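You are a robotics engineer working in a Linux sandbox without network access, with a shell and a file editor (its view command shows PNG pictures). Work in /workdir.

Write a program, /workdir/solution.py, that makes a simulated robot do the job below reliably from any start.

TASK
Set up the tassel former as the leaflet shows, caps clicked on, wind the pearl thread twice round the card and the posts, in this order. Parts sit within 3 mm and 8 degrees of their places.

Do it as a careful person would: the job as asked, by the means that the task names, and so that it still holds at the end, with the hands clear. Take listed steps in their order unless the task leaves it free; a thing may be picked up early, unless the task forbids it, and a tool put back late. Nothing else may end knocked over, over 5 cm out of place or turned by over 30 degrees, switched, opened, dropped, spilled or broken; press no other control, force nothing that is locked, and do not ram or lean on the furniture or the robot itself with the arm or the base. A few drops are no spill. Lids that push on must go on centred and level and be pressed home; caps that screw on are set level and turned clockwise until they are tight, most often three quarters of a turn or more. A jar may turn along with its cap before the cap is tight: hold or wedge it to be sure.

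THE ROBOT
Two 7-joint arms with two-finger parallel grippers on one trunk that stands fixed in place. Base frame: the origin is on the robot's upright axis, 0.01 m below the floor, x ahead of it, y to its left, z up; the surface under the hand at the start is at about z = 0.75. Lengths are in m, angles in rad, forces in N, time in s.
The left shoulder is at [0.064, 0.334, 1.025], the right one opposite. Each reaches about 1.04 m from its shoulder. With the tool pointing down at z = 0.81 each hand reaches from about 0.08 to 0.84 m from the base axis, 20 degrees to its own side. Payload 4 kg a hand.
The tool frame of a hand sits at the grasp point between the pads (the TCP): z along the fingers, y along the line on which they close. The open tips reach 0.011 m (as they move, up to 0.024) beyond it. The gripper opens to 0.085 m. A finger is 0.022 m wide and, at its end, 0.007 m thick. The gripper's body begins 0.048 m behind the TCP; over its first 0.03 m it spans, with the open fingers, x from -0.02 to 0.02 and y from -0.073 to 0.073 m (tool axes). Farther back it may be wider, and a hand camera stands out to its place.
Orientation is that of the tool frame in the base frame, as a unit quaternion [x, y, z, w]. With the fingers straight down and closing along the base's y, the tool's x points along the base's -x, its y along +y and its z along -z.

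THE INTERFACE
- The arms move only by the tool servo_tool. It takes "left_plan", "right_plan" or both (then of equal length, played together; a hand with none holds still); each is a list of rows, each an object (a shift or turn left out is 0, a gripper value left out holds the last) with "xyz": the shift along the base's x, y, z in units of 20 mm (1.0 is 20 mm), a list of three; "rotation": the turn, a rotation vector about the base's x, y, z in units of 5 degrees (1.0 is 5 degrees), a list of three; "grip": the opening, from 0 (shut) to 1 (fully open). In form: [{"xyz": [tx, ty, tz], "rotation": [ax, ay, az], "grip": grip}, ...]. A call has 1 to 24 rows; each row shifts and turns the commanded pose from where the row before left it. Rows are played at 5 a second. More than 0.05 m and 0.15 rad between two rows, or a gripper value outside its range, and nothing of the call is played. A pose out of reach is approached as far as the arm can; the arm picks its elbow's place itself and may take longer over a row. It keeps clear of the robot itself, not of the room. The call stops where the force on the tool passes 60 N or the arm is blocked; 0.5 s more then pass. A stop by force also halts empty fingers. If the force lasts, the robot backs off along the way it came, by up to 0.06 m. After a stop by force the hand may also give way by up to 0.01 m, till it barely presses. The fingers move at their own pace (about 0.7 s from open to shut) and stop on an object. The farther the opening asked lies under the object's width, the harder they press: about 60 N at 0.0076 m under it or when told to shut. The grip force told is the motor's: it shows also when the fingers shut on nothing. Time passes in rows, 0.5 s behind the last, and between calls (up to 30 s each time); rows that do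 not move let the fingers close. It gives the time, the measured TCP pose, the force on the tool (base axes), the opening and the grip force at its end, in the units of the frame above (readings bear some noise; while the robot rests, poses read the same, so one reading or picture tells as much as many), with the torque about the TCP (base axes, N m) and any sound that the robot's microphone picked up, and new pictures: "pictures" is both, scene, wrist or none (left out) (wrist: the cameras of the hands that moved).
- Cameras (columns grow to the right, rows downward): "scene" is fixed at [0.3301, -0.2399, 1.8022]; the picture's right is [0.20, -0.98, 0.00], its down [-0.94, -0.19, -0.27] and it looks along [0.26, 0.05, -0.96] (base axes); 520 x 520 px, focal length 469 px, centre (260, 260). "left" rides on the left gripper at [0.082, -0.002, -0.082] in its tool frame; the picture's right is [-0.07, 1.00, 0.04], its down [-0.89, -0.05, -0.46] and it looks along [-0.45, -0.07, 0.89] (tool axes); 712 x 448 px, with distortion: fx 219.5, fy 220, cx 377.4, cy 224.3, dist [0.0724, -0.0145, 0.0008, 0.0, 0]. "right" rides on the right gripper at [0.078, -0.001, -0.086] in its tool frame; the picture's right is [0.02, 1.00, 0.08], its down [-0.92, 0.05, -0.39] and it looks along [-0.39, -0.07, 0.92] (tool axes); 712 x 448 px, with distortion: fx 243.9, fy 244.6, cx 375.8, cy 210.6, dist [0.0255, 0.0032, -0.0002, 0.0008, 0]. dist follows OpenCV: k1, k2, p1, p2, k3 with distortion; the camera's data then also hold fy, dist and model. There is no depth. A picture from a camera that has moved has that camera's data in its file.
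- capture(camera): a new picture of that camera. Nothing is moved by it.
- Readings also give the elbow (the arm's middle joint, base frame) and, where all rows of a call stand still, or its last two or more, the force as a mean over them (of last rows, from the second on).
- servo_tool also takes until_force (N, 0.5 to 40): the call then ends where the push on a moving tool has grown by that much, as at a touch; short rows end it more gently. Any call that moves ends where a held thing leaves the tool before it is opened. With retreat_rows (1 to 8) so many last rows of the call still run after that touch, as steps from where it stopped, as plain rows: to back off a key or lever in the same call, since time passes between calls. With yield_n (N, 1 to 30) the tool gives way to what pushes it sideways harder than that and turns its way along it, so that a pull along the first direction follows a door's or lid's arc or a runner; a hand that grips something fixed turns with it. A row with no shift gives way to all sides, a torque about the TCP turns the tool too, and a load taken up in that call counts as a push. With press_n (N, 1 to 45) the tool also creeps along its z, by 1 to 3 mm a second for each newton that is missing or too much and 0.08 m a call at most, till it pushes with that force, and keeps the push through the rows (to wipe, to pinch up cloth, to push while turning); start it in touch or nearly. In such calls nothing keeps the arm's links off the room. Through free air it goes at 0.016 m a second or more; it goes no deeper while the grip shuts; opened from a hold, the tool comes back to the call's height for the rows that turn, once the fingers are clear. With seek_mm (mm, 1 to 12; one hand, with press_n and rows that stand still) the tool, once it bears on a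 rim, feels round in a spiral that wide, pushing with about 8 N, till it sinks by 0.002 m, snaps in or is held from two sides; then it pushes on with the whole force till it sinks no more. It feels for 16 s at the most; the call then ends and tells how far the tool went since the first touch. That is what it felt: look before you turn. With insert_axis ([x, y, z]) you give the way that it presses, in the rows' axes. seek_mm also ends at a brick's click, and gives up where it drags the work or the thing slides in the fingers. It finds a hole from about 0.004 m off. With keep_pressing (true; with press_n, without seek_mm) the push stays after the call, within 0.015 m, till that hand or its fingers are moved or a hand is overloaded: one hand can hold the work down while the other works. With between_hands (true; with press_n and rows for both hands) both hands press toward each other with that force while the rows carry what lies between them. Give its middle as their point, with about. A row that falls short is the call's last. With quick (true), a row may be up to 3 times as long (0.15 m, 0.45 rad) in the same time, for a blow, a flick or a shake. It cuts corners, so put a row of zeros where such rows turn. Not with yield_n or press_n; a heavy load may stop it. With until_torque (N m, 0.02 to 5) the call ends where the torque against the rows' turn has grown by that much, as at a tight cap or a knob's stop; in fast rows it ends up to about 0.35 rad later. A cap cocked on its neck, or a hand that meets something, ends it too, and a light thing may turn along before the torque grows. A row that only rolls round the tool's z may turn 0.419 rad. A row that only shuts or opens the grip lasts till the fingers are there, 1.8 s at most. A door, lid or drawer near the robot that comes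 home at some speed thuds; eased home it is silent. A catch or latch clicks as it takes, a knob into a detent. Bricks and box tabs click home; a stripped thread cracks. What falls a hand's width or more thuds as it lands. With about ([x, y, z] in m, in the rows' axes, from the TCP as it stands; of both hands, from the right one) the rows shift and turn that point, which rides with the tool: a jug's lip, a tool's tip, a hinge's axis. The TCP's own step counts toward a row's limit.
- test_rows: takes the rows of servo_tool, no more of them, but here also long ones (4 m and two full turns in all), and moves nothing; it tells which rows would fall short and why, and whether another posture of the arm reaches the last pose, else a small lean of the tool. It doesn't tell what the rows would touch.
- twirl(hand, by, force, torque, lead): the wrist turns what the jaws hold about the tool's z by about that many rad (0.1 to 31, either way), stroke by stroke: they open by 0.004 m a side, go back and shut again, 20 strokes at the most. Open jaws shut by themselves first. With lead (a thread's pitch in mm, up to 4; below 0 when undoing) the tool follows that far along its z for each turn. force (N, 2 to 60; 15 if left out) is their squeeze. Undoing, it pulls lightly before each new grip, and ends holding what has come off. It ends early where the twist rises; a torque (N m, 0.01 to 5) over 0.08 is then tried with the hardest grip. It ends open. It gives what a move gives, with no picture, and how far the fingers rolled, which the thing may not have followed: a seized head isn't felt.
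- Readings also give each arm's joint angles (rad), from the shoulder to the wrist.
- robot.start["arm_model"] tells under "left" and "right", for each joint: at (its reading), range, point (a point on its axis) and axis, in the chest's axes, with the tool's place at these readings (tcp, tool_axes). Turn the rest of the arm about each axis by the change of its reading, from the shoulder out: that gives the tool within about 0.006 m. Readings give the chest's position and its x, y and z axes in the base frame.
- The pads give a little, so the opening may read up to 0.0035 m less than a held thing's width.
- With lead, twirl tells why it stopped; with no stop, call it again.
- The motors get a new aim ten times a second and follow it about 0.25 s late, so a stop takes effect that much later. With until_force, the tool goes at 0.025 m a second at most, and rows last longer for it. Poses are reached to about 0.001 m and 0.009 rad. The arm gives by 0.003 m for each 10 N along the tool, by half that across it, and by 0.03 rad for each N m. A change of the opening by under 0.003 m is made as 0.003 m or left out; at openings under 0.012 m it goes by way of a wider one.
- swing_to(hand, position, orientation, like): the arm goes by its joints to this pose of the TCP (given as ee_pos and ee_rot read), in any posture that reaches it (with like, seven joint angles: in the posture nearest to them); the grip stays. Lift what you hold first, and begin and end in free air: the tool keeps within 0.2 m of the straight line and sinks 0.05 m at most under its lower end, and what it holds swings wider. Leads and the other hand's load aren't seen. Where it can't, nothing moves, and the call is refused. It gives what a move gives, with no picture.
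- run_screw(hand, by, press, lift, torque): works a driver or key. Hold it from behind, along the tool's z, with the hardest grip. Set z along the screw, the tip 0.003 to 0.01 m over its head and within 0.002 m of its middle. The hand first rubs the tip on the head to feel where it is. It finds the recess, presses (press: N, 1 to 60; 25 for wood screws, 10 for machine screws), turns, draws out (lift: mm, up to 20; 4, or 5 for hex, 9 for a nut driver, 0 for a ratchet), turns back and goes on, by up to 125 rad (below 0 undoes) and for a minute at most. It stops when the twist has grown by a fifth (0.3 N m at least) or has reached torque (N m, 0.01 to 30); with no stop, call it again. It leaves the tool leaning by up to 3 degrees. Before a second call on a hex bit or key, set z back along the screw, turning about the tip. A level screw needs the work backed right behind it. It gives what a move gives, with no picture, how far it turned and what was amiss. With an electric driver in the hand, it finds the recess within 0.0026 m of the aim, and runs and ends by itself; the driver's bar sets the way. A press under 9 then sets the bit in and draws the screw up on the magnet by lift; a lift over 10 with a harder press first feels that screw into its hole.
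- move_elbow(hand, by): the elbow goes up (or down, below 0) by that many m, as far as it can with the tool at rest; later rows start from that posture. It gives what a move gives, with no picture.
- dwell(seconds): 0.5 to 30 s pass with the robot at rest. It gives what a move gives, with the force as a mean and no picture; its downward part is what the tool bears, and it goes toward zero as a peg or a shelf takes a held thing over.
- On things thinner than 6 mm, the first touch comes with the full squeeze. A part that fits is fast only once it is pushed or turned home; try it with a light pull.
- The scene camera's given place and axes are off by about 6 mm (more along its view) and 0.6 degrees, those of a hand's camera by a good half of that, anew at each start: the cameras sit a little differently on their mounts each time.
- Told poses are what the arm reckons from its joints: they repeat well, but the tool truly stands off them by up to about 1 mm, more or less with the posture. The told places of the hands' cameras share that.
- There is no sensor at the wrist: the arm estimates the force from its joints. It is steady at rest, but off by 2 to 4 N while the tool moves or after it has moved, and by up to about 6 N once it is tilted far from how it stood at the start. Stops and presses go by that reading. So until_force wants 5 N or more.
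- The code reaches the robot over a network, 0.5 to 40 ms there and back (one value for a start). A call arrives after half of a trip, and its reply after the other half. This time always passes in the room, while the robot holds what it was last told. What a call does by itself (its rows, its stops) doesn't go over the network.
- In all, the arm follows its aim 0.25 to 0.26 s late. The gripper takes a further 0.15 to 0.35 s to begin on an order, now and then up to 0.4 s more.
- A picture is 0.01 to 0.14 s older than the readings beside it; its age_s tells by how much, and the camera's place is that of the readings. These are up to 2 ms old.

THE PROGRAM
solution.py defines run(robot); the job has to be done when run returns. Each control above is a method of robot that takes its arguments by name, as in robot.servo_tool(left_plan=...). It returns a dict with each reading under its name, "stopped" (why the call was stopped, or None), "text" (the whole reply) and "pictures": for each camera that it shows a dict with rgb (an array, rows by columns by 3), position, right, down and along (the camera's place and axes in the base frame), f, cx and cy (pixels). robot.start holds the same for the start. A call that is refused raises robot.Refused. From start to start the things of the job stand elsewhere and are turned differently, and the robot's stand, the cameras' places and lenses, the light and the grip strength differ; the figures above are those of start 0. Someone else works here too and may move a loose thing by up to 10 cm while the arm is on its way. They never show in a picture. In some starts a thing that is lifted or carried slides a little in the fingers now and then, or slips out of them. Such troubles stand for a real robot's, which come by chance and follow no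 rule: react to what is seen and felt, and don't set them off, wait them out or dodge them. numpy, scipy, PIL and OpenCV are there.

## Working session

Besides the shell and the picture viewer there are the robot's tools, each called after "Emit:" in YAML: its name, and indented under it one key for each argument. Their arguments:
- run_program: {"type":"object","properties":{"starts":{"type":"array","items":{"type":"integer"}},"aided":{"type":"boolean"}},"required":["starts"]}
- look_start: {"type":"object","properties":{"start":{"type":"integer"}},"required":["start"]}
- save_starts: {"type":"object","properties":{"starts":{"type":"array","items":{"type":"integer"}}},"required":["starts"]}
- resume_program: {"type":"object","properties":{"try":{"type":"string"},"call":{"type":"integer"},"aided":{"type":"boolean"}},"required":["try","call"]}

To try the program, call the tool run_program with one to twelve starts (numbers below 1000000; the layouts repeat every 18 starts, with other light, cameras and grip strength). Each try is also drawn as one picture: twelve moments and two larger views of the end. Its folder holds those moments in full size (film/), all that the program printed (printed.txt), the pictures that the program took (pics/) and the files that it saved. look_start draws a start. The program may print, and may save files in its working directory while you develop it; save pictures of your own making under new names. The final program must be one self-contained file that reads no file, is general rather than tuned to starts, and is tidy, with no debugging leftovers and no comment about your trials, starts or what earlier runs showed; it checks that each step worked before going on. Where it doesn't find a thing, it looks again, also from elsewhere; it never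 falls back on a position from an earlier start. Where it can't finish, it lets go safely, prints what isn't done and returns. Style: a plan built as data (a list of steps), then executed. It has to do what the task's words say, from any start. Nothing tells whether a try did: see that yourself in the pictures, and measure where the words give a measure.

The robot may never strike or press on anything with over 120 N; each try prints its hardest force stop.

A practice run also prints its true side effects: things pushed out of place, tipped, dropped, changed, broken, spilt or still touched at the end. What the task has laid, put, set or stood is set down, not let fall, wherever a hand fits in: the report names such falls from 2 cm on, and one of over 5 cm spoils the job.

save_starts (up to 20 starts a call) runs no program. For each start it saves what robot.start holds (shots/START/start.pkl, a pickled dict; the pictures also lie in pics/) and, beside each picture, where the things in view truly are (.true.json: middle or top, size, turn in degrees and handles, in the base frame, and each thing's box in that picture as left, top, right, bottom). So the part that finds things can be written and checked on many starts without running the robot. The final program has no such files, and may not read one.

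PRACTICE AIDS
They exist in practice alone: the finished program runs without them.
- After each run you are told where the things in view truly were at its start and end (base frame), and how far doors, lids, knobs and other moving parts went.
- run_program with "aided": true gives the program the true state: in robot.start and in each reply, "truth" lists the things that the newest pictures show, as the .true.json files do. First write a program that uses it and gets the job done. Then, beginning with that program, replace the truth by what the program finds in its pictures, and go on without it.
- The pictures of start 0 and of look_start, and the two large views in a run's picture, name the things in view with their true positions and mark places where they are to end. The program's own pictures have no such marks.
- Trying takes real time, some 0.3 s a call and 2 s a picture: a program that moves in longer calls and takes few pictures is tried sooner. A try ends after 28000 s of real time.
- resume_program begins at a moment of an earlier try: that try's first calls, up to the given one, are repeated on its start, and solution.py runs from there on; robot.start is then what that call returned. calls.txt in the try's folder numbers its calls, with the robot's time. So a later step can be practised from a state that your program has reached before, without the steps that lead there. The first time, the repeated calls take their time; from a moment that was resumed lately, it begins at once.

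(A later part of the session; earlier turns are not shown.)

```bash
                         + (handling.bite[1] - depth) / (1 + np.ptp(handling.bite))
                         + 0.3 * min(part.misses, 3) * chance.random())
                found += [Grasp(total + dearer, arm, pick, width, width + more, spin, end_lean)
                          for more, dearer in ((0.014, 0), (0.007, 0.5))]
    if not found:
        return []
    picks, openings = np.array([grasp.pick for grasp in found]), np.array([grasp.opening for grasp in found])
    costs = np.array([grasp.cost for grasp in found]) + arm.strain(picks) / 2 + arm.strain(raised(picks, 0.05)) / 2
    for opening in np.unique(openings[np.isfinite(costs)]):
        chosen = (openings == opening) & np.isfinite(costs)
        costs[chosen] += crowding(bench, arm, picks[chosen], opening, part)
    return [found[i]._replace(cost=costs[i]) for i in np.argsort(costs)[:24] if np.isfinite(costs[i])]


def with_put(bench, part, grasp, places, headings, hover):
    """The grasp with the best of the tool poses that bring the part's middle to one of the places."""
    held = carry(inv(grasp.pick), part.place)
    puts = np.array([frame(place - axes @ held, axes) for place in places
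                     for axes in attitude(np.asarray(headings), grasp.end_lean)])
    costs = (grasp.arm.strain(puts) + grasp.arm.strain(raised(puts, hover))) / 2
    costs += norm(puts[:, :3, 3] - part.place, axis=1)
    chosen = np.argsort(costs)[:30]
    costs = costs[chosen] + crowding(bench, grasp.arm, raised(puts[chosen], 0.002), grasp.width + 0.006, part)
    return grasp._replace(cost=grasp.cost + costs.min(), put=puts[chosen[costs.argmin()]])


def cheapest(options):
    best = min(options, key=first, default=None)
    return best if best is not None and np.isfinite(best.cost) else None


def plan_to_seat(bench, arms, part, side):
    """A grasp with which the part can go straight to its seat, or None."""
    seat, options = seat_pose(bench, part.kind, side), []
    for arm in arms:
        for grasp in grasps(bench, arm, part, 0, -0.0005):
            if part.kind == "post" or 0 <= grasp.end_lean <= 55:
                turns = np.arange(0, 360, 15) if part.kind in ROUND else np.array([0, 180]) + grasp.spin
                options.append(with_put(bench, part, grasp._replace(cost=grasp.cost + 0.25 * arm.side), [seat[:3, 3]],
                                        bearing(seat[:3, 0]) + turns, HANDLING[part.kind].hover * bench.k + 0.01))
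    return cheapest(options)


def plan_to_spot(bench, arms, part, spots):
    """A grasp with which the part can be set down at one of the spots: upright, or else on its side."""
    upside_down = part.kind == "cap" and part.pose[2, 2] < -0.2
    for tilts in ([0], [90, -90] * upside_down):
        options = []
        for arm, tilt in itertools.product(arms, tilts):
            for grasp in grasps(bench, arm, part, tilt, 0.002)[:12]:
                turned = attitude(0, grasp.end_lean) @ grasp.pick[:3, :3].T @ part.pose[:3, :3]
                height = -(part.shape.skin @ turned[2]).min()
                options.append(with_put(bench, part, grasp, spots + height * Z, np.arange(0, 360, 20), 0.05))
        if cheapest(options):
            return cheapest(options)
    return None
E
cat > src/f_job.py <<'E'


# ---------------------------------------------------------------- the job

# Where the board may be looked for from: the camera's place, heading and lean.
OUTLOOKS = [((0.55, -0.17, 1.15), 0, 26), ((0.5, -0.42, 1.15), 0, 30), ((0.55, 0.08, 1.13), 25, 32)]
# Views of the board, with the camera's place in the board's frame. The first has bare table behind the fingers.
TOUR = {
    "right": [((-0.15, -0.1, 0.29), 0, 38), ((-0.08, 0.14, 0.29), -15, 30), ((-0.03, 0.02, 0.29), 80, 25),
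              ((-0.03, -0.28, 0.3), 65, 32), ((-0.06, -0.17, 0.3), 0, 34), ((0, -0.04, 0.28), 0, 28)],
    "left": [((-0.15, 0.17, 0.29), 0, 38), ((-0.03, 0.17, 0.29), -75, 42), ((-0.02, 0.3, 0.3), -10, 36),
             ((-0.02, 0.48, 0.33), 0, 36)],
}
# Sideways tries, in mm, when a part meets the rim of its guide.
FEELERS = [(0, 0), (0, 1.1), (0, -1.1), (1.3, 0), (-1.3, 0), (1.1, 1.3), (-1.1, -1.3), (1.1, -1.3), (-1.1, 1.3)]


class Job:
    def __init__(self, robot):
        reading = dict(robot.start)
        self.arms = self.right, self.left = Arm(robot, reading, "right"), Arm(robot, reading, "left")
        self.right.other, self.left.other = self.left, self.right
        self.bench = self.lost_at = None

    # ------------------------------------------------------------ moving

    @staticmethod
    def rest_pose(arm):
        return frame([0.47, arm.side * 0.4 - 0.06, 0.99], attitude(0, 22))

    def park(self, arm):
        if norm(arm.pose - self.rest_pose(arm)) > 0.05:
            self.travel(arm, self.rest_pose(arm), FULLY_OPEN)

    def travel(self, arm, goal, gap=None, step=0.035):
        """Go up, across and down to the goal, as low as the things in the way allow."""
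        arm.mind_elbow()
        start, carried = arm.pose, arm.boxes() + arm.boxes(gap)
        if arm.part:
            carried += arm.part.shape.placed(arm.hold)
        obstacles = self.bench.obstacles(arm.part) + arm.other.placed()
        far = norm(goal[:2, 3] - start[:2, 3]) > 0.15 and not arm.part
        routes = []
        for level in self.bench.table + np.arange(0.18 if far else 0.05, 0.33, 0.01):
            up, over = (raised(pose, max(level - pose[2, 3], 0)) for pose in (start, goal))
            way = np.array([up] + arm.between(up, over, 0.012))
            room = min(clearance(way, carried, obstacles).min(),
                       clearance(way, carried, self.bench.ground()).min() - 0.012)
            if np.isfinite(arm.strain(over[None])[0]) and norm(
                    carry(way, [-WRIST_TO_TCP * Z]) - arm.shoulder, axis=-1).max() < 0.731:
                routes.append((room, up, over))
                if room > 0.015:
                    break
        room, up, over = max(routes, key=first, default=(0, None, None))
        if room < 0.003:
            raise Trouble(f"there is no free way for the {arm.name} hand")
        arm.move([(up, 0.02), (up, 1), (over, step), (over, 1), (goal, 0.02)], gap)

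    def look_from(self, arm, choices):
        """A picture from the first of the choices (camera's place, heading, lean) that is free, or None."""
        poses = np.array([arm.aimed(*choice) for choice in choices])
        room = clearance(poses, arm.boxes(FULLY_OPEN),
                         self.bench.obstacles() + self.bench.ground() + arm.other.placed())
        fine = np.isfinite(arm.strain(poses)) & (room > 0.025)
        if not fine.any():
            return None
        self.travel(arm, poses[fine.argmax()], FULLY_OPEN)
        return arm.look()

    def look_round(self, place, height, directions):
        """Pictures of a place from above it, each from a slope (ahead, left) as the nearer arm sees it."""
        arm = self.left if place[1] > 0.06 else self.right
        self.park(arm.other)
        straight, views = bearing(place - arm.shoulder), []
        for ahead, left in directions:
            choices = [(place + (height + more) * carry(turn(Z, straight + swerve), [ahead - back, left, 1]),
                        straight + swerve, 20 - np.arctan(ahead - back) / DEG)
                       for back in (0, 0.2, 0.4, 0.7) for more in (0, 0.03, 0.06, 0.1, 0.14)
                       for swerve in (0, -30 * arm.side, 30 * arm.side)]
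            views.append(self.look_from(arm, choices))
        return [view for view in views if view]

    def watch(self, arm):
        """A picture of the stand from the side."""
        stand, choices = self.bench.stand, []
        for (distance, height, lean), turned in itertools.product(
                ((0.25, 0.21, 84), (0.29, 0.24, 80), (0.27, 0.3, 66), (0.36, 0.33, 68)), (55, 65, 45, 75, 35)):
            heading = bearing(stand[:3, 0]) - arm.side * turned
            choices.append((stand[:3, 3] + carry(turn(Z, heading), [-distance, 0, height]), heading, lean))
        view = self.look_from(arm, choices)
        if view is None:
            raise Trouble("there is no place to watch the stand from")
        return view

    # ------------------------------------------------------------ looking

    def tour(self, arm, finger_views=None):
        views = []
        for eye, heading, lean in TOUR[arm.name]:
            view = self.look_from(arm, [(carry(self.bench.board, eye) - back * X, heading, lean + 150 * back)
                                        for back in (0, 0.03, 0.06, 0.1)])
            if view and finger_views == []:
                arm.grip(0.02)
                finger_views += [copy.copy(view), arm.look()]
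            views += [view] if view else []
        return views

    def survey(self):
        """Find the board, the stand, the leaflet and the parts, and learn the cameras' errors."""
        for arm in (self.left, self.right):
            arm.swing(self.rest_pose(arm))
        for eye, heading, lean in OUTLOOKS:
            self.right.go(self.right.aimed(eye, heading, lean), 0.04)
            outlook = self.right.look()
            bench = self.bench = Bench.discover(outlook)
            if bench:
                break
        else:
            raise Trouble("the board with the stand is not to be seen")
        fingers = []
        views = [outlook] + self.tour(self.right, fingers)
        bench.calibrate(views, fingers, known=False)
        bench.find_leaflet(views)
        note("stand", versus("stand", bench.stand), "scale", bench.scale, self.right.camera.mount[:3, 3] / MM)  #DEV
        for kind in ("post", "post", "card", "cap", "cap", "collar", "collar"):
            part = bench.search(views, kind, bench.board[:3, 3], 0.42, POSTURES[kind][:1])
            note("survey", kind, bench.last, part and versus(kind, part.pose))  #DEV
            bench.parts += [part] if part else []
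        self.park(self.right)
        fingers = []
        views = self.tour(self.left, fingers)
        bench.calibrate(views, fingers, known=True)
        for kind in ("reel", "bead"):
            part = bench.search(views, kind, carry(bench.board, [0.1, 0.42, 0]), 0.4, POSTURES[kind])
            note("survey", kind, bench.last, part and versus(kind, part.pose))  #DEV
            bench.parts += [part] if part else []
        self.park(self.left)

    def hunt(self, kind):
        """Look for a part that is not where it was: near where it went missing, then everywhere."""
        bench = self.bench

        def looks():
            if self.lost_at is not None:
                place, self.lost_at = np.r_[self.lost_at[:2], bench.table], None
                yield self.look_round(place, 0.31, [(-0.35, 0.35), (-0.35, -0.35), (0.05, 0)]), place, 0.25
            for arm in self.arms:
                self.park(arm.other)
                yield self.tour(arm), carry(bench.board, [0, 0.2 * arm.side + 0.1, 0]), 0.5

        for views, middle, reach in looks():
            part = bench.search(views, kind, middle, reach, POSTURES[kind])
            note("hunt", kind, bench.last, part and versus(kind, part.pose))  #DEV
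            if part:
                bench.parts.append(part)
                return part
        raise Trouble(f"no loose {kind} is to be seen")

    def forget(self, part, place):
        self.bench.parts.remove(part)
        self.lost_at = place

    def inspect(self, part):
        """Look closely at how a part lies now."""
        bench = self.bench
        directions = [(-0.4, 0.55), (-0.4, -0.55)] + [(0.45, 0)] * (part.kind == "cap")
        for _ in range(3):
            views = self.look_round(part.place, 0.17, directions)
            bench.parts.remove(part)
            bench.prepare(views, part.kind)
            postures = [posture for posture in POSTURES[part.kind]
                        if part.kind == "cap" or abs(abs(posture[0][2, 2]) - abs(part.pose[2, 2])) < 0.75]
            merit, pose = bench.fit(views, part.shape, part.place, postures or POSTURES[part.kind])
            note("inspect", part.kind, bench.last, versus(part.kind, pose))  #DEV
            if merit < SURE:
                other = bench.search(views, part.kind, part.place, 0.14, POSTURES[part.kind])
                note(" search", bench.last, other and versus(part.kind, other.pose))  #DEV
                if other:
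                    merit, pose = max([(merit, pose), (other.merit, other.pose)], key=first)
            if merit < FOUND:
                self.lost_at = part.place
                raise Trouble(f"the {part.kind} is not where it was")
            moved, part.pose = norm(pose[:3, 3] - part.place), pose
            bench.parts.append(part)
            if moved < 0.025:
                break
        return views

    def register(self, views):
        """Find the stand anew in the first picture, and bring the other pictures in line with it."""
        bench = self.bench
        mounted = [(part.shape, inv(bench.stand) @ part.pose) for part in bench.parts
                   if part.seat is not None and part.kind == "post"]
        others = [box for part in bench.parts if part.seat is None or part.kind != "post" for box in part.boxes]
        for view in views:
            view.expect("green", others)

        def state(x):
            return nudged(bench.stand, [*x[:3], 0, 0, x[3]]), nudged(bench.board, [*x[4:6], x[2], 0, 0, x[6]])

        def sightings(view, pose, stand, board):
            things = [(bench.shapes["stand"], stand), (bench.shapes["board"], board)]
            things += [(shape, stand @ local) for shape, local in mounted]
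            return [(view, shape, inv(pose) @ where) for shape, where in things]

        main = views[0]
        stand, bench.board = state(settle(lambda x: sightings(main, main.pose, *state(x)),
                                          [0.003, 0.003, 0.0001, 0.02, 0.003, 0.003, 0.01], (6, 4, 2.5, 1.5)))
        bench.put_stand(stand)
        for view in views[1:]:
            shift = settle(lambda x: sightings(view, nudged(view.pose, x), stand, bench.board),
                           spread(1, 1, 1, 0.15, 0.15, 0.15))
            view.told = nudged(view.pose, shift) @ inv(view.camera.mount)
            note(" register", versus("stand", stand), shift[:3] / MM, shift[3:] / DEG, support(views, bench.shapes["stand"], stand[None]))  #DEV

    def measure_hold(self, arm, views):
        """See how the held part sits in the fingers."""
        part = arm.part
        part.pose = arm.pose @ arm.hold
        self.register(views)
        self.bench.prepare(views, part.kind, part)
        axes = arm.pose[:3, :3]
        grip = arm.pose @ frame((tip_reach(arm.gap) - 0.008) * Z)
        slides = lattice(span(6, 2), [0], span(6, 3), [0], span(12, 2 if part.kind in ("post", "card") else 6), [0])
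        if part.kind == "cap":
            slides = slides[slides[:, 4] == 0]
        poses = nudged(grip, slides * spread(1, 1, 1, 1, 1, 1), axes) @ inv(grip) @ part.pose
        doubt = spread(1.2, 0.3, 1.2, 0.3, 1.5, 0.3)
        part.pose = refine(views, part.shape, climb(views, part.shape, poses, doubt, axes), doubt, axes)
        note(" held", (inv(arm.pose) @ part.pose - arm.hold)[:3, 3] / MM, Rotation.from_matrix((inv(arm.pose) @ part.pose @ inv(arm.hold))[:3, :3]).as_rotvec() / DEG, versus(part.kind, part.pose), [support([view], part.shape, part.pose[None])[0] for view in views])  #DEV
        show("held", views, part.shape, part.pose)  #DEV
        arm.hold = inv(arm.pose) @ part.pose

    # ------------------------------------------------------------ taking and setting down

    def pick(self, part, grasp, views):
        arm = grasp.arm
        self.park(arm.other)
        self.travel(arm, raised(grasp.pick, 0.04), grasp.opening)
        close = arm.look()
        self.bench.prepare([close], part.kind, part)
        hold = inv(grasp.pick) @ part.pose
        level = spread(0.7, 0.7, 0.01, 0.01, 0.01, 0.01 if part.kind in ROUND else 1)
        part.pose = refine([close] + views[-1:], part.shape, part.pose, level)
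        note(" over", versus(part.kind, part.pose), support([close], part.shape, part.pose[None]))  #DEV
        show("over", views[-1:] + [close], part.shape, part.pose)  #DEV
        goal = part.pose @ inv(hold)
        part.misses += 1
        if arm.go(goal, 0.005, until_force=7):
            if arm.pose[2, 3] - goal[2, 3] > 0.002:
                raise Trouble(f"the fingers met something on their way to the {part.kind}")
            arm.go(raised(arm.pose, 0.0007))
        arm.grip(grasp.width - 0.004 if part.kind in ROUND else 0)
        note(" gap", arm.gap / MM, grasp.width / MM, (arm.pose - goal)[:3, 3] / MM, versus(part.kind, part.pose))  #DEV
        if not max(0.4 * grasp.width, grasp.width - 0.003) < arm.gap < grasp.width + 0.0022:
            arm.grip(grasp.opening)
            raise Trouble(f"the fingers did not get the {part.kind} properly")
        part.misses -= 1
        arm.part, arm.width, arm.hold = part, grasp.width, inv(arm.pose) @ part.pose
        arm.hold[1, 3] = 0
        arm.go(raised(arm.pose, 0.03), 0.01)

    def release(self, arm, rise):
        part, arm.part = arm.part, None
        part.pose = arm.pose @ arm.hold
        arm.grip(max(arm.gap + 0.007, 0.012))
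        arm.move([(raised(arm.pose, 0.02), 0.008), (raised(arm.pose, rise), 0.02)])

    def set_down(self, arm, put, step=0.03):
        self.travel(arm, raised(put, 0.03), step=step)
        arm.move([(raised(put, 0.006), 0.005), (raised(put, -0.004), 0.0015)], until_force=5)
        self.release(arm, 0.06)

    # ------------------------------------------------------------ building

    def seat_goal(self, arm, side):
        """The tool pose at which the held part is in its seat."""
        part = arm.part
        seat, now = seat_pose(self.bench, part.kind, side), arm.pose @ arm.hold
        if part.kind in ROUND:
            level = Rotation.align_vectors(Z, now[:3, 2])[0].as_matrix()
            return frame(seat[:3, 3], level @ now[:3, :3]) @ inv(arm.hold)
        alike = [seat @ turn(axis, 180) for axis in (0 * Z, X, Y, Z)]
        return min(alike, key=lambda pose: norm(pose[:3, :3] - now[:3, :3])) @ inv(arm.hold)

    def line_up(self, arm, side):
        """Hold the part right over its seat, by what both cameras see; gives the tool pose at the seat."""
        hover = HANDLING[arm.part.kind].hover * self.bench.k
        for _ in range(4):
            self.measure_hold(arm, [arm.look(), arm.other.look()])
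            goal = self.seat_goal(arm, side)
            skin = carry(arm.hold, arm.part.shape.skin)
            error = norm(carry(raised(goal, hover), skin) - carry(arm.pose, skin), axis=1).max()
            arm.go(raised(goal, hover), 0.005)
            if error < 0.003:
                break
        return goal

    def lower(self, arm, goal, feelers):
        """Lower the held part along its guide, feeling for the way in. Tells whether it got there."""
        handling, k = HANDLING[arm.part.kind], self.bench.k
        entry = handling.entry * k
        for shift in feelers:
            aim = frame(self.bench.stand[:3, :2] @ shift * MM) @ goal
            if any(shift):
                arm.go(raised(aim, entry + 0.004), 0.003)
            legs = [(entry - 0.006, 0.002), (0.004, 0.005), (-0.004, 0.002)]
            for force in (6, 10, 15):
                left = arm.pose[2, 3] - goal[2, 3]
                arm.move([(raised(aim, height), step) for height, step in legs if height < left], until_force=force)
                left = arm.pose[2, 3] - goal[2, 3]
                note(" lower", shift, force, "left", left / MM, (arm.pose - aim)[:2, 3] / MM, arm.read("ft_force"), versus(arm.part.kind, arm.pose @ arm.hold))  #DEV
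                if left < 0.004:
                    return True
                if left > entry - 0.005:
                    break
            arm.go(raised(arm.pose, max(entry + 0.004 - left, 0.003)), 0.005)
        return False

    def click(self, arm):
        """Press the held cap down on its pin. Tells whether it clicked."""
        arm.grip(0)
        before = arm.pose
        reply = arm.call("servo_tool", **{f"{arm.name}_plan": [{}] * 8}, press_n=45, insert_axis=[0, 0, -1])
        note(" click", reply.get("heard"), (arm.pose - before)[:3, 3] / MM, arm.read("ft_force"), reply["stopped"], versus("stand", self.bench.stand))  #DEV
        return "snap" in str(reply.get("heard"))

    def insert(self, arm, side):
        part = arm.part
        hover = HANDLING[part.kind].hover * self.bench.k
        self.travel(arm, raised(self.seat_goal(arm, side), hover), step=0.03)
        self.watch(arm.other)
        for feelers in (FEELERS[:1], FEELERS[:5], FEELERS):
            if self.lower(arm, self.line_up(arm, side), feelers):
                break
            arm.go(raised(self.seat_goal(arm, side), hover), 0.005)
        else:
            raise Trouble(f"the {part.kind} does not go into its place")
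        if part.kind == "cap":
            self.click(arm)
        self.release(arm, max(self.bench.stand[2, 3] + 0.185 - arm.pose[2, 3], 0.03))
        part.pose, part.seat = seat_pose(self.bench, part.kind, side), side
        views = [arm.look(), arm.other.look()]
        self.register(views)
        self.bench.prepare(views, part.kind, part)
        pose = refine(views, part.shape, part.pose, spread(1, 1, 1, 2, 2, 2))
        note(" SEATED", part.kind, versus(part.kind, part.pose), (pose - part.pose)[:3, 3] / MM, [support([view], part.shape, pose[None])[0] for view in views])  #DEV
        show("seated", views, part.shape, pose)  #DEV

    def mount(self, kind, side):
        """Bring a part of this kind to its seat, by way of a free spot if it lies awkwardly."""
        bench = self.bench
        for _ in range(6):
            loose = [part for part in bench.parts if part.kind == kind and part.seat is None] or [self.hunt(kind)]
            plans = [plan_to_seat(bench, self.arms, part, side) for part in loose]
            part = loose[np.argmin([plan.cost if plan else 99 + part.misses for plan, part in zip(plans, loose)])]
            views = self.inspect(part)
            direct = plan_to_seat(bench, self.arms, part, side)
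            grasp = direct or plan_to_spot(bench, self.arms, part, bench.free_spots(part))
            if grasp is None:
                part.misses += 1
                raise Trouble(f"the fingers cannot get at the {kind}")
            note(" plan", bool(direct), grasp.arm.name, grasp.cost, grasp.arm.angles(grasp.pick), grasp.arm.angles(grasp.put), grasp.opening / MM, carry(inv(grasp.pick), part.place) / MM)  #DEV
            self.pick(part, grasp, views)
            if direct:
                return self.insert(grasp.arm, side)
            self.set_down(grasp.arm, grasp.put)
        raise Trouble(f"the {kind} does not come to lie as needed")

    def let_go(self):
        """After a trouble: set down what is still held, and get both hands up."""
        for arm in self.arms:
            if arm.part and not arm.holding:
                self.forget(arm.part, arm.pose[:3, 3])
                arm.part = None
                arm.grip(0.02)
            elif arm.part:
                self.release(arm, 0.03)
            if arm.pose[2, 3] < self.bench.table + 0.1:
                arm.go(raised(arm.pose, 0.05))


# Each step: what it achieves, the method that does it, and its arguments.
PLAN = [
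    ("find the things", Job.survey, ()),
    ("right post in its socket", Job.mount, ("post", -1)),
    ("left post in its socket", Job.mount, ("post", 1)),
    ("collar on the right post", Job.mount, ("collar", -1)),
    ("collar on the left post", Job.mount, ("collar", 1)),
    ("card in the grooves", Job.mount, ("card", 0)),
    ("cap clicked on the right post", Job.mount, ("cap", -1)),
    ("cap clicked on the left post", Job.mount, ("cap", 1)),
]
TRIES = 3


def run(robot):
    job = Job(robot)
    for number, (aim, method, arguments) in enumerate(PLAN):
        note("==", aim)  #DEV
        for _ in range(TRIES):
            try:
                method(job, *arguments)
                break
            except Trouble as trouble:
                print(f"{aim}: {trouble}")
                job.let_go()
        else:
            print("Not done:", "; ".join(step[0] for step in PLAN[number:]))
            return
    print("Done.")
E
cd dev; python3 - <<'E'
from ed import *
sub('a_geo.py',"import itertools\n","import copy\nimport itertools\nfrom typing import NamedTuple\n")
sub('c_bench.py',"FOUND = 0.35","FOUND, SURE = 0.35, 0.6",
"""pose):
        self.kind, self.shape, self.pose = kind, shape, pose
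        self.seat = None
""","""pose, merit=0):
        self.kind, self.shape, self.pose, self.merit = kind, shape, pose, merit
        self.seat, self.misses = None, 0
""","Part(kind, shape, pose) if","Part(kind, shape, pose, merit) if",
"    def floor(self, points):",'''    def obstacles(self, but=None):
        """The solids, and the part of the table right of the work, where other things lie."""
        return self.solids(but) + [self.on_board((0, -700, 70), (400, 270, 90))]

    def ground(self):
        return [self.on_board((0, 0, -30), (900, 1200, 20)), self.on_board((0, 0, -5), (120, 240, 5))]

    def put_stand(self, pose):
        """Take the stand, with what is mounted on it, to be at this pose."""
        for part in self.parts:
            if part.seat is not None:
                part.pose = pose @ inv(self.stand) @ part.pose
        self.stand = pose

    def free_spots(self, part):
        """Level places with room around them, on the board and in front of it."""
        spots = carry(self.board, np.r_[lattice([-175, -215], span(200, 40), [-10]),
                                        lattice(span(60, 30), [140, 170], [0])] * self.k)
        spots = spots[spots[:, 1] < 0.05]
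        room = clearance(np.array([frame(spot) for spot in spots]), [(np.eye(4), 0.02 * Z)], self.obstacles(part))
        return spots[room >= min(0.07, room.max())]

    def floor(self, points):''',
"""[self.on_board((0, 0, -5), (120, 240, 5))] + self.holders() \\
                + self.shapes""","""self.ground()[1:] + self.holders() + self.shapes""")
sub('d_arm.py',"self.gap > 0.4 * self.width","self.gap > max(0.4 * self.width, self.width - 0.0033)")
E
cat > devtail.py <<'E'


# ---- development only ----
import pickle as _pk, time as _time, traceback as _tb, builtins as _bi
_S = dict(n=0, truth={}, clock=0, f=None, rec=[], ims=[], t0=_time.time())
_NAMES = dict(post='grooved post', collar='post collar', card='laminate former card', cap='red post cap', bead='teal end bead', reel='reel holder', stand='winding stand', board='maroon winding board')
def _fmt(a):
    if isinstance(a, (float, np.floating)): return '%.2f' % a if abs(a) < 2 else '%.1f' % a
    if isinstance(a, (list, tuple, np.ndarray)): return '[' + ' '.join(map(_fmt, a)) + ']'
    return str(a)
def note(*a):
    if _S['f'] is None: _S['f'] = open('log.txt', 'w')
    _S['f'].write('#%d ' % _S['n'] + ' '.join(map(_fmt, a)) + '\n'); _S['f'].flush()
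def print(*a):
    note('!!', *a); _bi.print(*a)
def versus(kind, pose):
    ts = _S['truth'].get(_NAMES[kind])
    if not ts: return '-'
    n, ts = ts
    p = pose[:3, 3] + (kind == 'post') * 0.0043 * pose[:3, 2]
    t = min(ts, key=lambda t: norm(p - t['centre'])); c = np.array(t['centre'])
    if kind in ('stand', 'reel'): c[2] = t['foot_top_z'][0]
    return '<%.1f %.1f %.1f y%.0f t%.0f/%d%s>' % (*(p - c) * 1000, wrap(bearing(pose[:3, 1]) - t['yaw'], 180) * (kind not in ('cap', 'bead', 'reel')), angle(pose[:3, 2], Z), t['tilt'], '' if n == _S['n'] else ' old')
def show(tag, views, shape, pose, N=200):
    for v in views:
        im = (255 * (np.clip(v.rgb - BLACK, 0, 255) / 255.) ** 0.7).astype(np.uint8)
        c = carry(inv(v.pose), pose[:3, 3]); r = max(0.03, 1.25 * np.abs(shape.skin).max()) * v.camera.focal[0] / max(c[2], 0.02); k = N / 2 / r; o = v.camera.project(c)[0] - r
        im = cv2.warpAffine(im, np.array([[k, 0, -o[0] * k], [0, k, -o[1] * k]]), (N, N), flags=cv2.INTER_CUBIC)
        px, n, l = outline(v, shape, (inv(v.pose) @ pose)[None])
        for (a, b), w in zip((px[0] - o) * k, l[0]):
            if w > 0: cv2.line(im, tuple(((a * .75 + b * .25) * 16).astype(int)), tuple(((a * .25 + b * .75) * 16).astype(int)), (0, 255, 255), 1, cv2.LINE_AA, 4)
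        cv2.putText(im, '%d %s' % (_S['n'], tag), (2, 12), 0, 0.42, (255, 255, 0)); _S['ims'].append((_S['n'], tag, im))
class _Rec:
    def __init__(s, robot):
        s.r = robot; s.Refused = robot.Refused; s.start = s.keep('start', {}, robot.start)
    def keep(s, name, kw, r):
        r = dict(r); d = {}
        for t in r.get('truth') or []:
            if 'centre' in t and 'tilt' in t: d.setdefault(t['name'], []).append(t)
        if r.get('pictures'): _S['truth'].update({k: (_S['n'], v) for k, v in d.items()})
        q = dict(r); q['pictures'] = {c: {k: v for k, v in p.items() if k != 'rgb'} for c, p in (r.get('pictures') or {}).items()}
        _S['rec'].append((name, kw, q)); r.pop('truth', None); _S['clock'] = r.get('clock', _S['clock'])
        if r.get('heard') or (r.get('stopped') and 'until_force' not in kw): note('   heard/stop', r.get('heard'), str(r.get('stopped'))[:60])
        return r
    def __getattr__(s, name):
        def f(**kw):
            _S['n'] += 1
            return s.keep(name, kw, getattr(s.r, name)(**kw))
        return f
_run = run
def run(robot):
    try: _run(_Rec(robot))
    except Exception: print(_tb.format_exc()[-700:])
    finally:
        note('END clock', _S['clock'], 'cpu', _time.process_time(), 'wall', _time.time() - _S['t0'])
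        _pk.dump(_S['rec'], open('rec.pkl', 'wb')); _pk.dump(_S['ims'], open('ims.pkl', 'wb'))
E
cat > build.py <<'E'
import sys,glob
s=''.join(open(f).read() for f in sorted(glob.glob('/workdir/src/[a-z]_*.py')))
if 'final' in sys.argv: s=''.join(l for l in s.splitlines(True) if '#DEV' not in l)
else:
    s+=open('/workdir/dev/devtail.py').read()
    for f in sys.argv[1:]: s+=open(f).read()
compile(s,'solution','exec'); open('/workdir/solution.py','w').write(s)
E
cat > t10.py <<'E'
# planner check on the true layouts
from off import *
from truth import things
class R: Refused=Exception
for s in range(18):
    st=pickle.load(open(f'/workdir/shots/{s}/start.pkl','rb')); d={'truth':things(s)+things(s+18)}
    arms=[Arm(R,st,'right'),Arm(R,st,'left')]
    S=tpose(true(d,'stand')[0],True); tb=true(d,'board')[0]; B=tpose(tb); B[2,3]=S[2,3]; b=Bench(B,S,tb['size'][0]/.48)
    t=true(d,'leaf')[0]; T=tpose(t,True)@frame([-0.0965,0,0])@turn(Y,-55); b.leaflet=leaflet_shape().placed(T)[:1]
    d={'truth':things(s)}
    for k,n in (('post','grooved'),('collar','collar'),('card','lamin'),('cap','cap')):
        for t in true(d,n): b.parts.append(Part(k,b.shapes[k],b.rested(b.shapes[k],(tpose(t)@turn(Y,t['tilt']*(k=='cap')))[None])[0] if k in('collar','cap') else tpose(t)@frame(-Z*.0043*(k=='post'))))
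    out=[];t0=time.time()
    for _,_,a in PLAN[1:8]:
        k,side=a; loose=[p for p in b.parts if p.kind==k and p.seat is None]
        if not loose: out.append('?'); continue
        pl=[plan_to_seat(b,arms,p,side) for p in loose]; i=np.argmin([g.cost if g else 99 for g in pl]); p,g=loose[i],pl[i]; tag=''
        if not g: g=plan_to_spot(b,arms,p,b.free_spots(p)); tag='STAGE'
        out.append(tag+('%s%.1f %d,%d>%d,%d'%(g.arm.name[0],g.cost,*g.arm.angles(g.pick)[:2].round(),*g.arm.angles(g.put)[:2].round()) if g else 'NONE'))
        p.pose,p.seat=seat_pose(b,k,side),side
    print(s,' | '.join(out),round(time.time()-t0))
E
python3 t10.py
```

```text
Traceback (most recent call last):
  File "/workdir/dev/t10.py", line 9, in <module>
    t=true(d,'leaf')[0]; T=tpose(t,True)@frame([-0.0965,0,0])@turn(Y,-55); b.leaflet=leaflet_shape().placed(T)[:1]
      ~~~~~~~~~~~~~~^^^
IndexError: list index out of range
```

```bash
cd /workdir && ls && ls src dev && wc -l src/* && cat src/a_geo.py
```

```text
dev
pics
runs
shots
solution.py
src
start0
v
dev:
build.py
devtail.py
e1.py
e2.py
e3.py
e4.py
e5.py
ed.py
kin.py
lib0.py
lib1.py
mont.py
multi.py
off.py
t1.py
t10.py
t2.py
t3.py
t4.py
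t5.py
t6.py
t7.py
t8.py
t9.py
tags.py
truth.py
zoom.py

src:
a_geo.py
b_view.py
c_bench.py
d_arm.py
e_plan.py
f_job.py
  266 src/a_geo.py
  268 src/b_view.py
  235 src/c_bench.py
  148 src/d_arm.py
  152 src/e_plan.py
  411 src/f_job.py
 1480 total
"""Set up the tassel former and wind the pearl thread twice round it.

The right hand builds, the left hand watches from the side and fetches what lies
out of the right hand's reach. Things are found by fitting models of them to the
hand cameras' pictures. Poses are 4x4 matrices; models are given in millimetres.
"""
import copy
import itertools
from typing import NamedTuple

import cv2
import numpy as np
from scipy import ndimage
from scipy.spatial.transform import Rotation

X, Y, Z = np.eye(3)
MM = 0.001
WORK_HEIGHT = 0.75
DEG = np.pi / 180
CORNERS = np.array(list(itertools.product((-1.0, 1.0), repeat=3)))
inv, norm = np.linalg.inv, np.linalg.norm


# ---------------------------------------------------------------- geometry

def frame(place=(0, 0, 0), axes=np.eye(3)):
    pose = np.eye(4)
    pose[:3, :3], pose[:3, 3] = axes, place
    return pose


def turn(axis, degrees):
    return frame(axes=Rotation.from_rotvec(axis * degrees * DEG).as_matrix())


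def carry(pose, points):
    """Points of a body under one pose, or under each of a stack of poses."""
    moved = np.asarray(points) @ np.swapaxes(pose[..., :3, :3], -1, -2)
    return moved + (pose[:3, 3] if pose.ndim == 2 else pose[:, None, :3, 3])


def nudged(pose, steps, axes=np.eye(3)):
    """The pose after a shift and a turn about its own origin, both along the given axes."""
    steps = np.asarray(steps, float)
    out = np.broadcast_to(pose, steps.shape[:-1] + (4, 4)).copy()
    out[..., :3, :3] = Rotation.from_rotvec(steps[..., 3:] @ axes.T).as_matrix() @ pose[..., :3, :3]
    out[..., :3, 3] += steps[..., :3] @ axes.T
    return out


def lattice(*ranges):
    return np.stack(np.meshgrid(*ranges, indexing="ij"), -1).reshape(-1, len(ranges)).astype(float)


def span(reach, step):
    count = int(round(reach / step))
    return np.arange(-count, count + 1) * step


def first(items):
    return items[0]


def unit(vectors):
    return vectors / np.maximum(norm(vectors, axis=-1, keepdims=True), 1e-12)


def wrap(degrees, period=360):
    return (degrees + period / 2) % period - period / 2


def bearing(vector):
    return np.arctan2(vector[..., 1], vector[..., 0]) / DEG


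def angle(a, b):
    return np.arccos(np.clip(unit(a) @ unit(b), -1, 1)) / DEG


def entry(origin, rays, half):
    """How far along each ray a box about the origin of coordinates begins (inf: missed)."""
    slope = 1 / np.where(np.abs(rays) < 1e-9, 1e-9, rays)
    middle, spread = -origin * slope, half * np.abs(slope)
    near, far = (middle - spread).max(-1), (middle + spread).min(-1)
    return np.where((near < far) & (far > 0), near, np.inf)


def clearance(poses, carried, boxes):
    """For each pose of a body made of the carried boxes, its gap to the nearest of the other boxes."""
    moved = np.concatenate([poses @ local for local, _ in carried])
    halves = np.repeat([half for _, half in carried], len(poses), 0)
    least = np.full(len(moved), 0.1)
    for pose, half in boxes:
        local = inv(pose) @ moved
        near = norm(np.maximum(np.abs(local[:, :3, 3]) - half, 0), axis=1) - norm(halves, axis=1) < least
        own = np.swapaxes(local[near, :3, :3], 1, 2)
        crossed = np.cross(own[:, :, None], np.eye(3)).reshape(-1, 9, 3)
        axes = unit(np.concatenate([own, own * 0 + np.eye(3), crossed + 1e-9], 1))
        gaps = (np.abs(axes @ local[near, :3, 3:]) - np.abs(axes) @ half[:, None]
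                - np.abs(axes @ local[near, :3, :3]) @ halves[near, :, None])
        least[near] = np.minimum(least[near], gaps.max((1, 2)))
    return least.reshape(len(carried), -1).min(0)


# ---------------------------------------------------------------- models

class Shape:
    """A body as solid boxes, short edge pieces and sample points on its surface."""

    def __init__(self, scale, colour=None):
        self.k, self.colour = scale * MM, colour
        self.boxes, self.hollows = [], []
        self.ends, self.faces = np.zeros((0, 2, 3)), np.zeros((0, 2, 3))
        self.smooth = np.zeros(0, bool)
        self.skin, self.area = np.zeros((0, 3)), np.zeros((0, 3))

    def edge(self, a, b, face, other, step, smooth=False):
        """An edge between two faces; a smooth one shows only on the silhouette."""
        count = max(1, int(round(norm(b - a) / step)))
        knots = np.linspace(a, b, count + 1) * self.k
        self.ends = np.r_[self.ends, np.stack([knots[:-1], knots[1:]], 1)]
        self.faces = np.r_[self.faces, [[face, other]] * count]
        self.smooth = np.r_[self.smooth, [smooth] * count]

    def ring(self, middle, half, face, side, step):
        """A level rectangle of edges; its side faces look out (1) or in (-1), or it is flat (0)."""
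        for out, along in ((X, Y), (-X, Y), (Y, X), (-Y, X)):
            mid, reach = middle + out * [*half, 0], along * [*half, 0]
            self.edge(mid - reach, mid + reach, face, out * side if side else face, step)

    def solid(self, middle, half, patch=None):
        middle, half = np.array(middle, float), np.array(half, float)
        self.boxes.append((frame(middle * self.k), half * self.k))
        for axis, sign in itertools.product(range(3), (-1, 1)) if patch else ():
            counts = np.maximum(1, np.round(2 * half / patch)).astype(int)
            ranges = [((np.arange(n) + 0.5) / n * 2 - 1) * h for n, h in zip(counts, half)]
            ranges[axis] = [sign * half[axis]]
            points = lattice(*ranges) + middle
            area = np.eye(3)[axis] * sign * 4 * half.prod() / half[axis] / len(points)
            self.skin = np.r_[self.skin, points * self.k]
            self.area = np.r_[self.area, [area] * len(points)]

    def block(self, middle, half, step, patch=None):
        self.solid(middle, half, patch)
        middle, half = np.array(middle, float), np.array(half, float)
        for up in (Z, -Z):
            self.ring(middle + up * half, half[:2], up, 1, step)
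        for a, b in itertools.product((X, -X), (Y, -Y)):
            self.edge(middle + (a + b - Z) * half, middle + (a + b + Z) * half, a, b, step)

    def turned(self, profile, sectors):
        """A body of revolution from (radius, height) pairs, bottom to top."""
        around = np.arange(sectors) * 2 * np.pi / sectors
        mesh = np.array([[[r * np.cos(t), r * np.sin(t), z] for t in around] for r, z in profile])
        beside = np.roll(mesh, -1, 1)
        area = np.cross(beside[:-1] - mesh[1:], beside[1:] - mesh[:-1]) / 2
        face = unit(area)
        for i, j in np.ndindex(face.shape[:2]):
            if i:
                self.edge(mesh[i, j], beside[i, j], face[i - 1, j], face[i, j], np.inf, True)
            if profile[i][1] != profile[i + 1][1]:
                self.edge(mesh[i, j], mesh[i + 1, j], face[i, j - 1], face[i, j], np.inf, True)
        middles = (mesh[1:] + mesh[:-1] + beside[1:] + beside[:-1]) / 4
        self.skin = np.r_[self.skin, middles.reshape(-1, 3) * self.k]
        self.area = np.r_[self.area, area.reshape(-1, 3)]

    def hollow(self, middle, face, around):
        """A hole or groove, which looks darker than the points around it."""
        self.hollows.append((np.array([middle, *(middle + np.array(around))]) * self.k, face))

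    def placed(self, pose):
        return [(pose @ local, half) for local, half in self.boxes]


SOCKET_Y = 29.8
POST_HOLDERS = ((70, -134.7), (70, -199.4))
CARD_HOLDER = (-3, -168)


def make_shapes(scale):
    """The things of the job. Each has z up and its long level axis along y when in its place."""
    shapes = {name: Shape(scale, colour) for name, colour in dict(
        board=None, stand="green", reel="green", post="wood", collar="wood", card="wood", cap="red",
        bead="teal").items()}
    board, stand, reel, post, collar, card, cap, bead = shapes.values()
    board.block((0, 0, -5.7), (119.5, 239.6, 4.7), 25)
    board.ring(0.4 * Z, (112.5, 232.4), Z, 0, 25)
    for x, y in POST_HOLDERS:
        board.solid((x, y, 9), (12.5, 14.5, 9))
    board.solid((*CARD_HOLDER, 9), (6.5, 29.5, 9))
    stand.solid((0, 0, 7.5), (49.3, 68.9, 7), 20)
    stand.ring(14.4 * Z, (49.9, 69.8), Z, 1, 14)
    stand.ring(0.7 * Z, (49.3, 68.9), -Z, 1, 14)
    for y in (SOCKET_Y, -SOCKET_Y):
        stand.solid((0, y, 25.4), (12.4, 14.4, 10.4))
        stand.ring(y * Y + 35.8 * Z, (13, 15.2), Z, 1, 14)
        stand.ring(y * Y + 15.1 * Z, (12.4, 14.4), -Z, 1, 14)
    stand.smooth[:] = True
    reel.turned([(50, -6), (50, 6), (25, 6)], 20)
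    reel.solid((0, 0, 0), (46, 46, 5))
    reel.solid((0, 0, 45), (20, 20, 40))
    post.block((0, 0, 0), (7, 9, 56), 14, 9)
    post.turned([(3, 56), (3, 63), (2, 65), (0, 66)], 6)
    post.solid((0, 0, 60.5), (2, 2, 4.5))
    for face, z in itertools.product((Y, -Y), (-25, 10, 48)):
        post.hollow(9 * face + z * Z, face, [4.3 * X, -4.3 * X])
    for up in (Z, -Z):
        collar.ring(6 * up, (16.6, 18.6), up, 1, 12)
        collar.ring(6 * up, (7.6, 9.6), up, -1, 12)
    for a, b in itertools.product((X, -X), (Y, -Y)):
        collar.edge(16.6 * a + 18.6 * b - 6 * Z, 16.6 * a + 18.6 * b + 6 * Z, a, b, 12)
    for sign in (-1, 1):
        collar.solid((0, sign * 14.1, 0), (16.6, 4.5, 6), 9)
        collar.solid((sign * 12.1, 0, 0), (4.5, 9.6, 6), 9)
    card.block((0, 0, 0), (1, 24, 40), 12, 12)
    cap.turned([(0, -9), (11.4, -9), (12.1, -4), (11.7, 1), (9.4, 7.5), (0, 9.2)], 16)
    cap.hollow(-9 * Z, -Z, [[7 * np.cos(t), 7 * np.sin(t), 0] for t in range(6)])
    cap.solid((0, 0, 0), (10.5, 10.5, 9))
    bead.turned([(0, -7.5), (5, -7.5), (8.6, -3), (8.6, 3), (5, 7.5), (0, 7.5)], 12)
    bead.solid((0, 0, 0), (7.5, 7.5, 7.5))
    return shapes


def tip_reach(gap):
    """How far the fingertips stand beyond the TCP at this opening."""
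    return np.sqrt(0.0575 ** 2 - (gap / 2 - 0.0055) ** 2) - 0.0332


def leaflet_shape():
    """The leaflet with its dark panel, from the middle of its lower edge; x runs up the sheet."""
    leaflet = Shape(1, "green")
    leaflet.solid((163, 0, -8), (163, 210, 8))
    leaflet.solid((64.5, -130.5, 0), (48.5, 70.5, 0.1), 14)
    leaflet.ring(np.array([64.5, -130.5, 0]), (48.5, 70.5), Z, 0, 20)
    return leaflet


def pad_shape():
    """The clean edges of a finger pad, from the middle of its inner face's tip."""
    pad = Shape(1)
    for a, b, step in (((-7, 0.2, 0.9), (7, 0.2, 0.9), 4), ((-11, 0.2, -5), (-11, 0.2, -25), 4),
                       ((10, 1.2, -1.2), (10, 5.7, -1.2), 1.5)):
        pad.edge(np.array(a), np.array(b), X, -X, step)
    return pad


def gripper_boxes(gap, camera):
    """The gripper at this opening, with its camera and wrist, as boxes in the tool frame."""
    tip, boxes = tip_reach(gap), []
    for side in (-1, 1):
        def link(a, b, width, thickness):
            a, b = np.array([0, side * a[0], a[1]]), np.array([0, side * b[0], b[1]])
            along = unit(b - a)
            axes = np.c_[X, np.cross(along, X), along]
            boxes.append((frame((a + b) / 2, axes), np.array([width, thickness, norm(b - a) / 2])))
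        y = gap / 2
        link((y + 0.00375, tip), (y + 0.00375, tip - 0.0375), 0.011, 0.00375)
        link((y + 0.006, tip - 0.008), (y + 0.011, tip - 0.04), 0.008, 0.005)
        link((y + 0.003, tip - 0.042), (y + 0.032, tip - 0.052), 0.0135, 0.009)
        link((y + 0.007, tip - 0.042), (0.0127, -0.078), 0.0195, 0.007)
        link((y + 0.0255, tip - 0.051), (0.055 + 0.3 * y, -0.085), 0.0135, 0.007)
    boxes.append((frame([0, 0, -0.063]), np.array([0.02, 0.02, 0.015])))
    boxes.append((frame([0, 0, -0.112]), np.array([0.038, 0.045, 0.039])))
    boxes.append((frame([0, 0, -0.24]), np.array([0.047, 0.047, 0.09])))
    boxes.append((frame(camera - [0, 0, 0.015]), np.array([0.025, 0.035, 0.025])))
    return boxes
```

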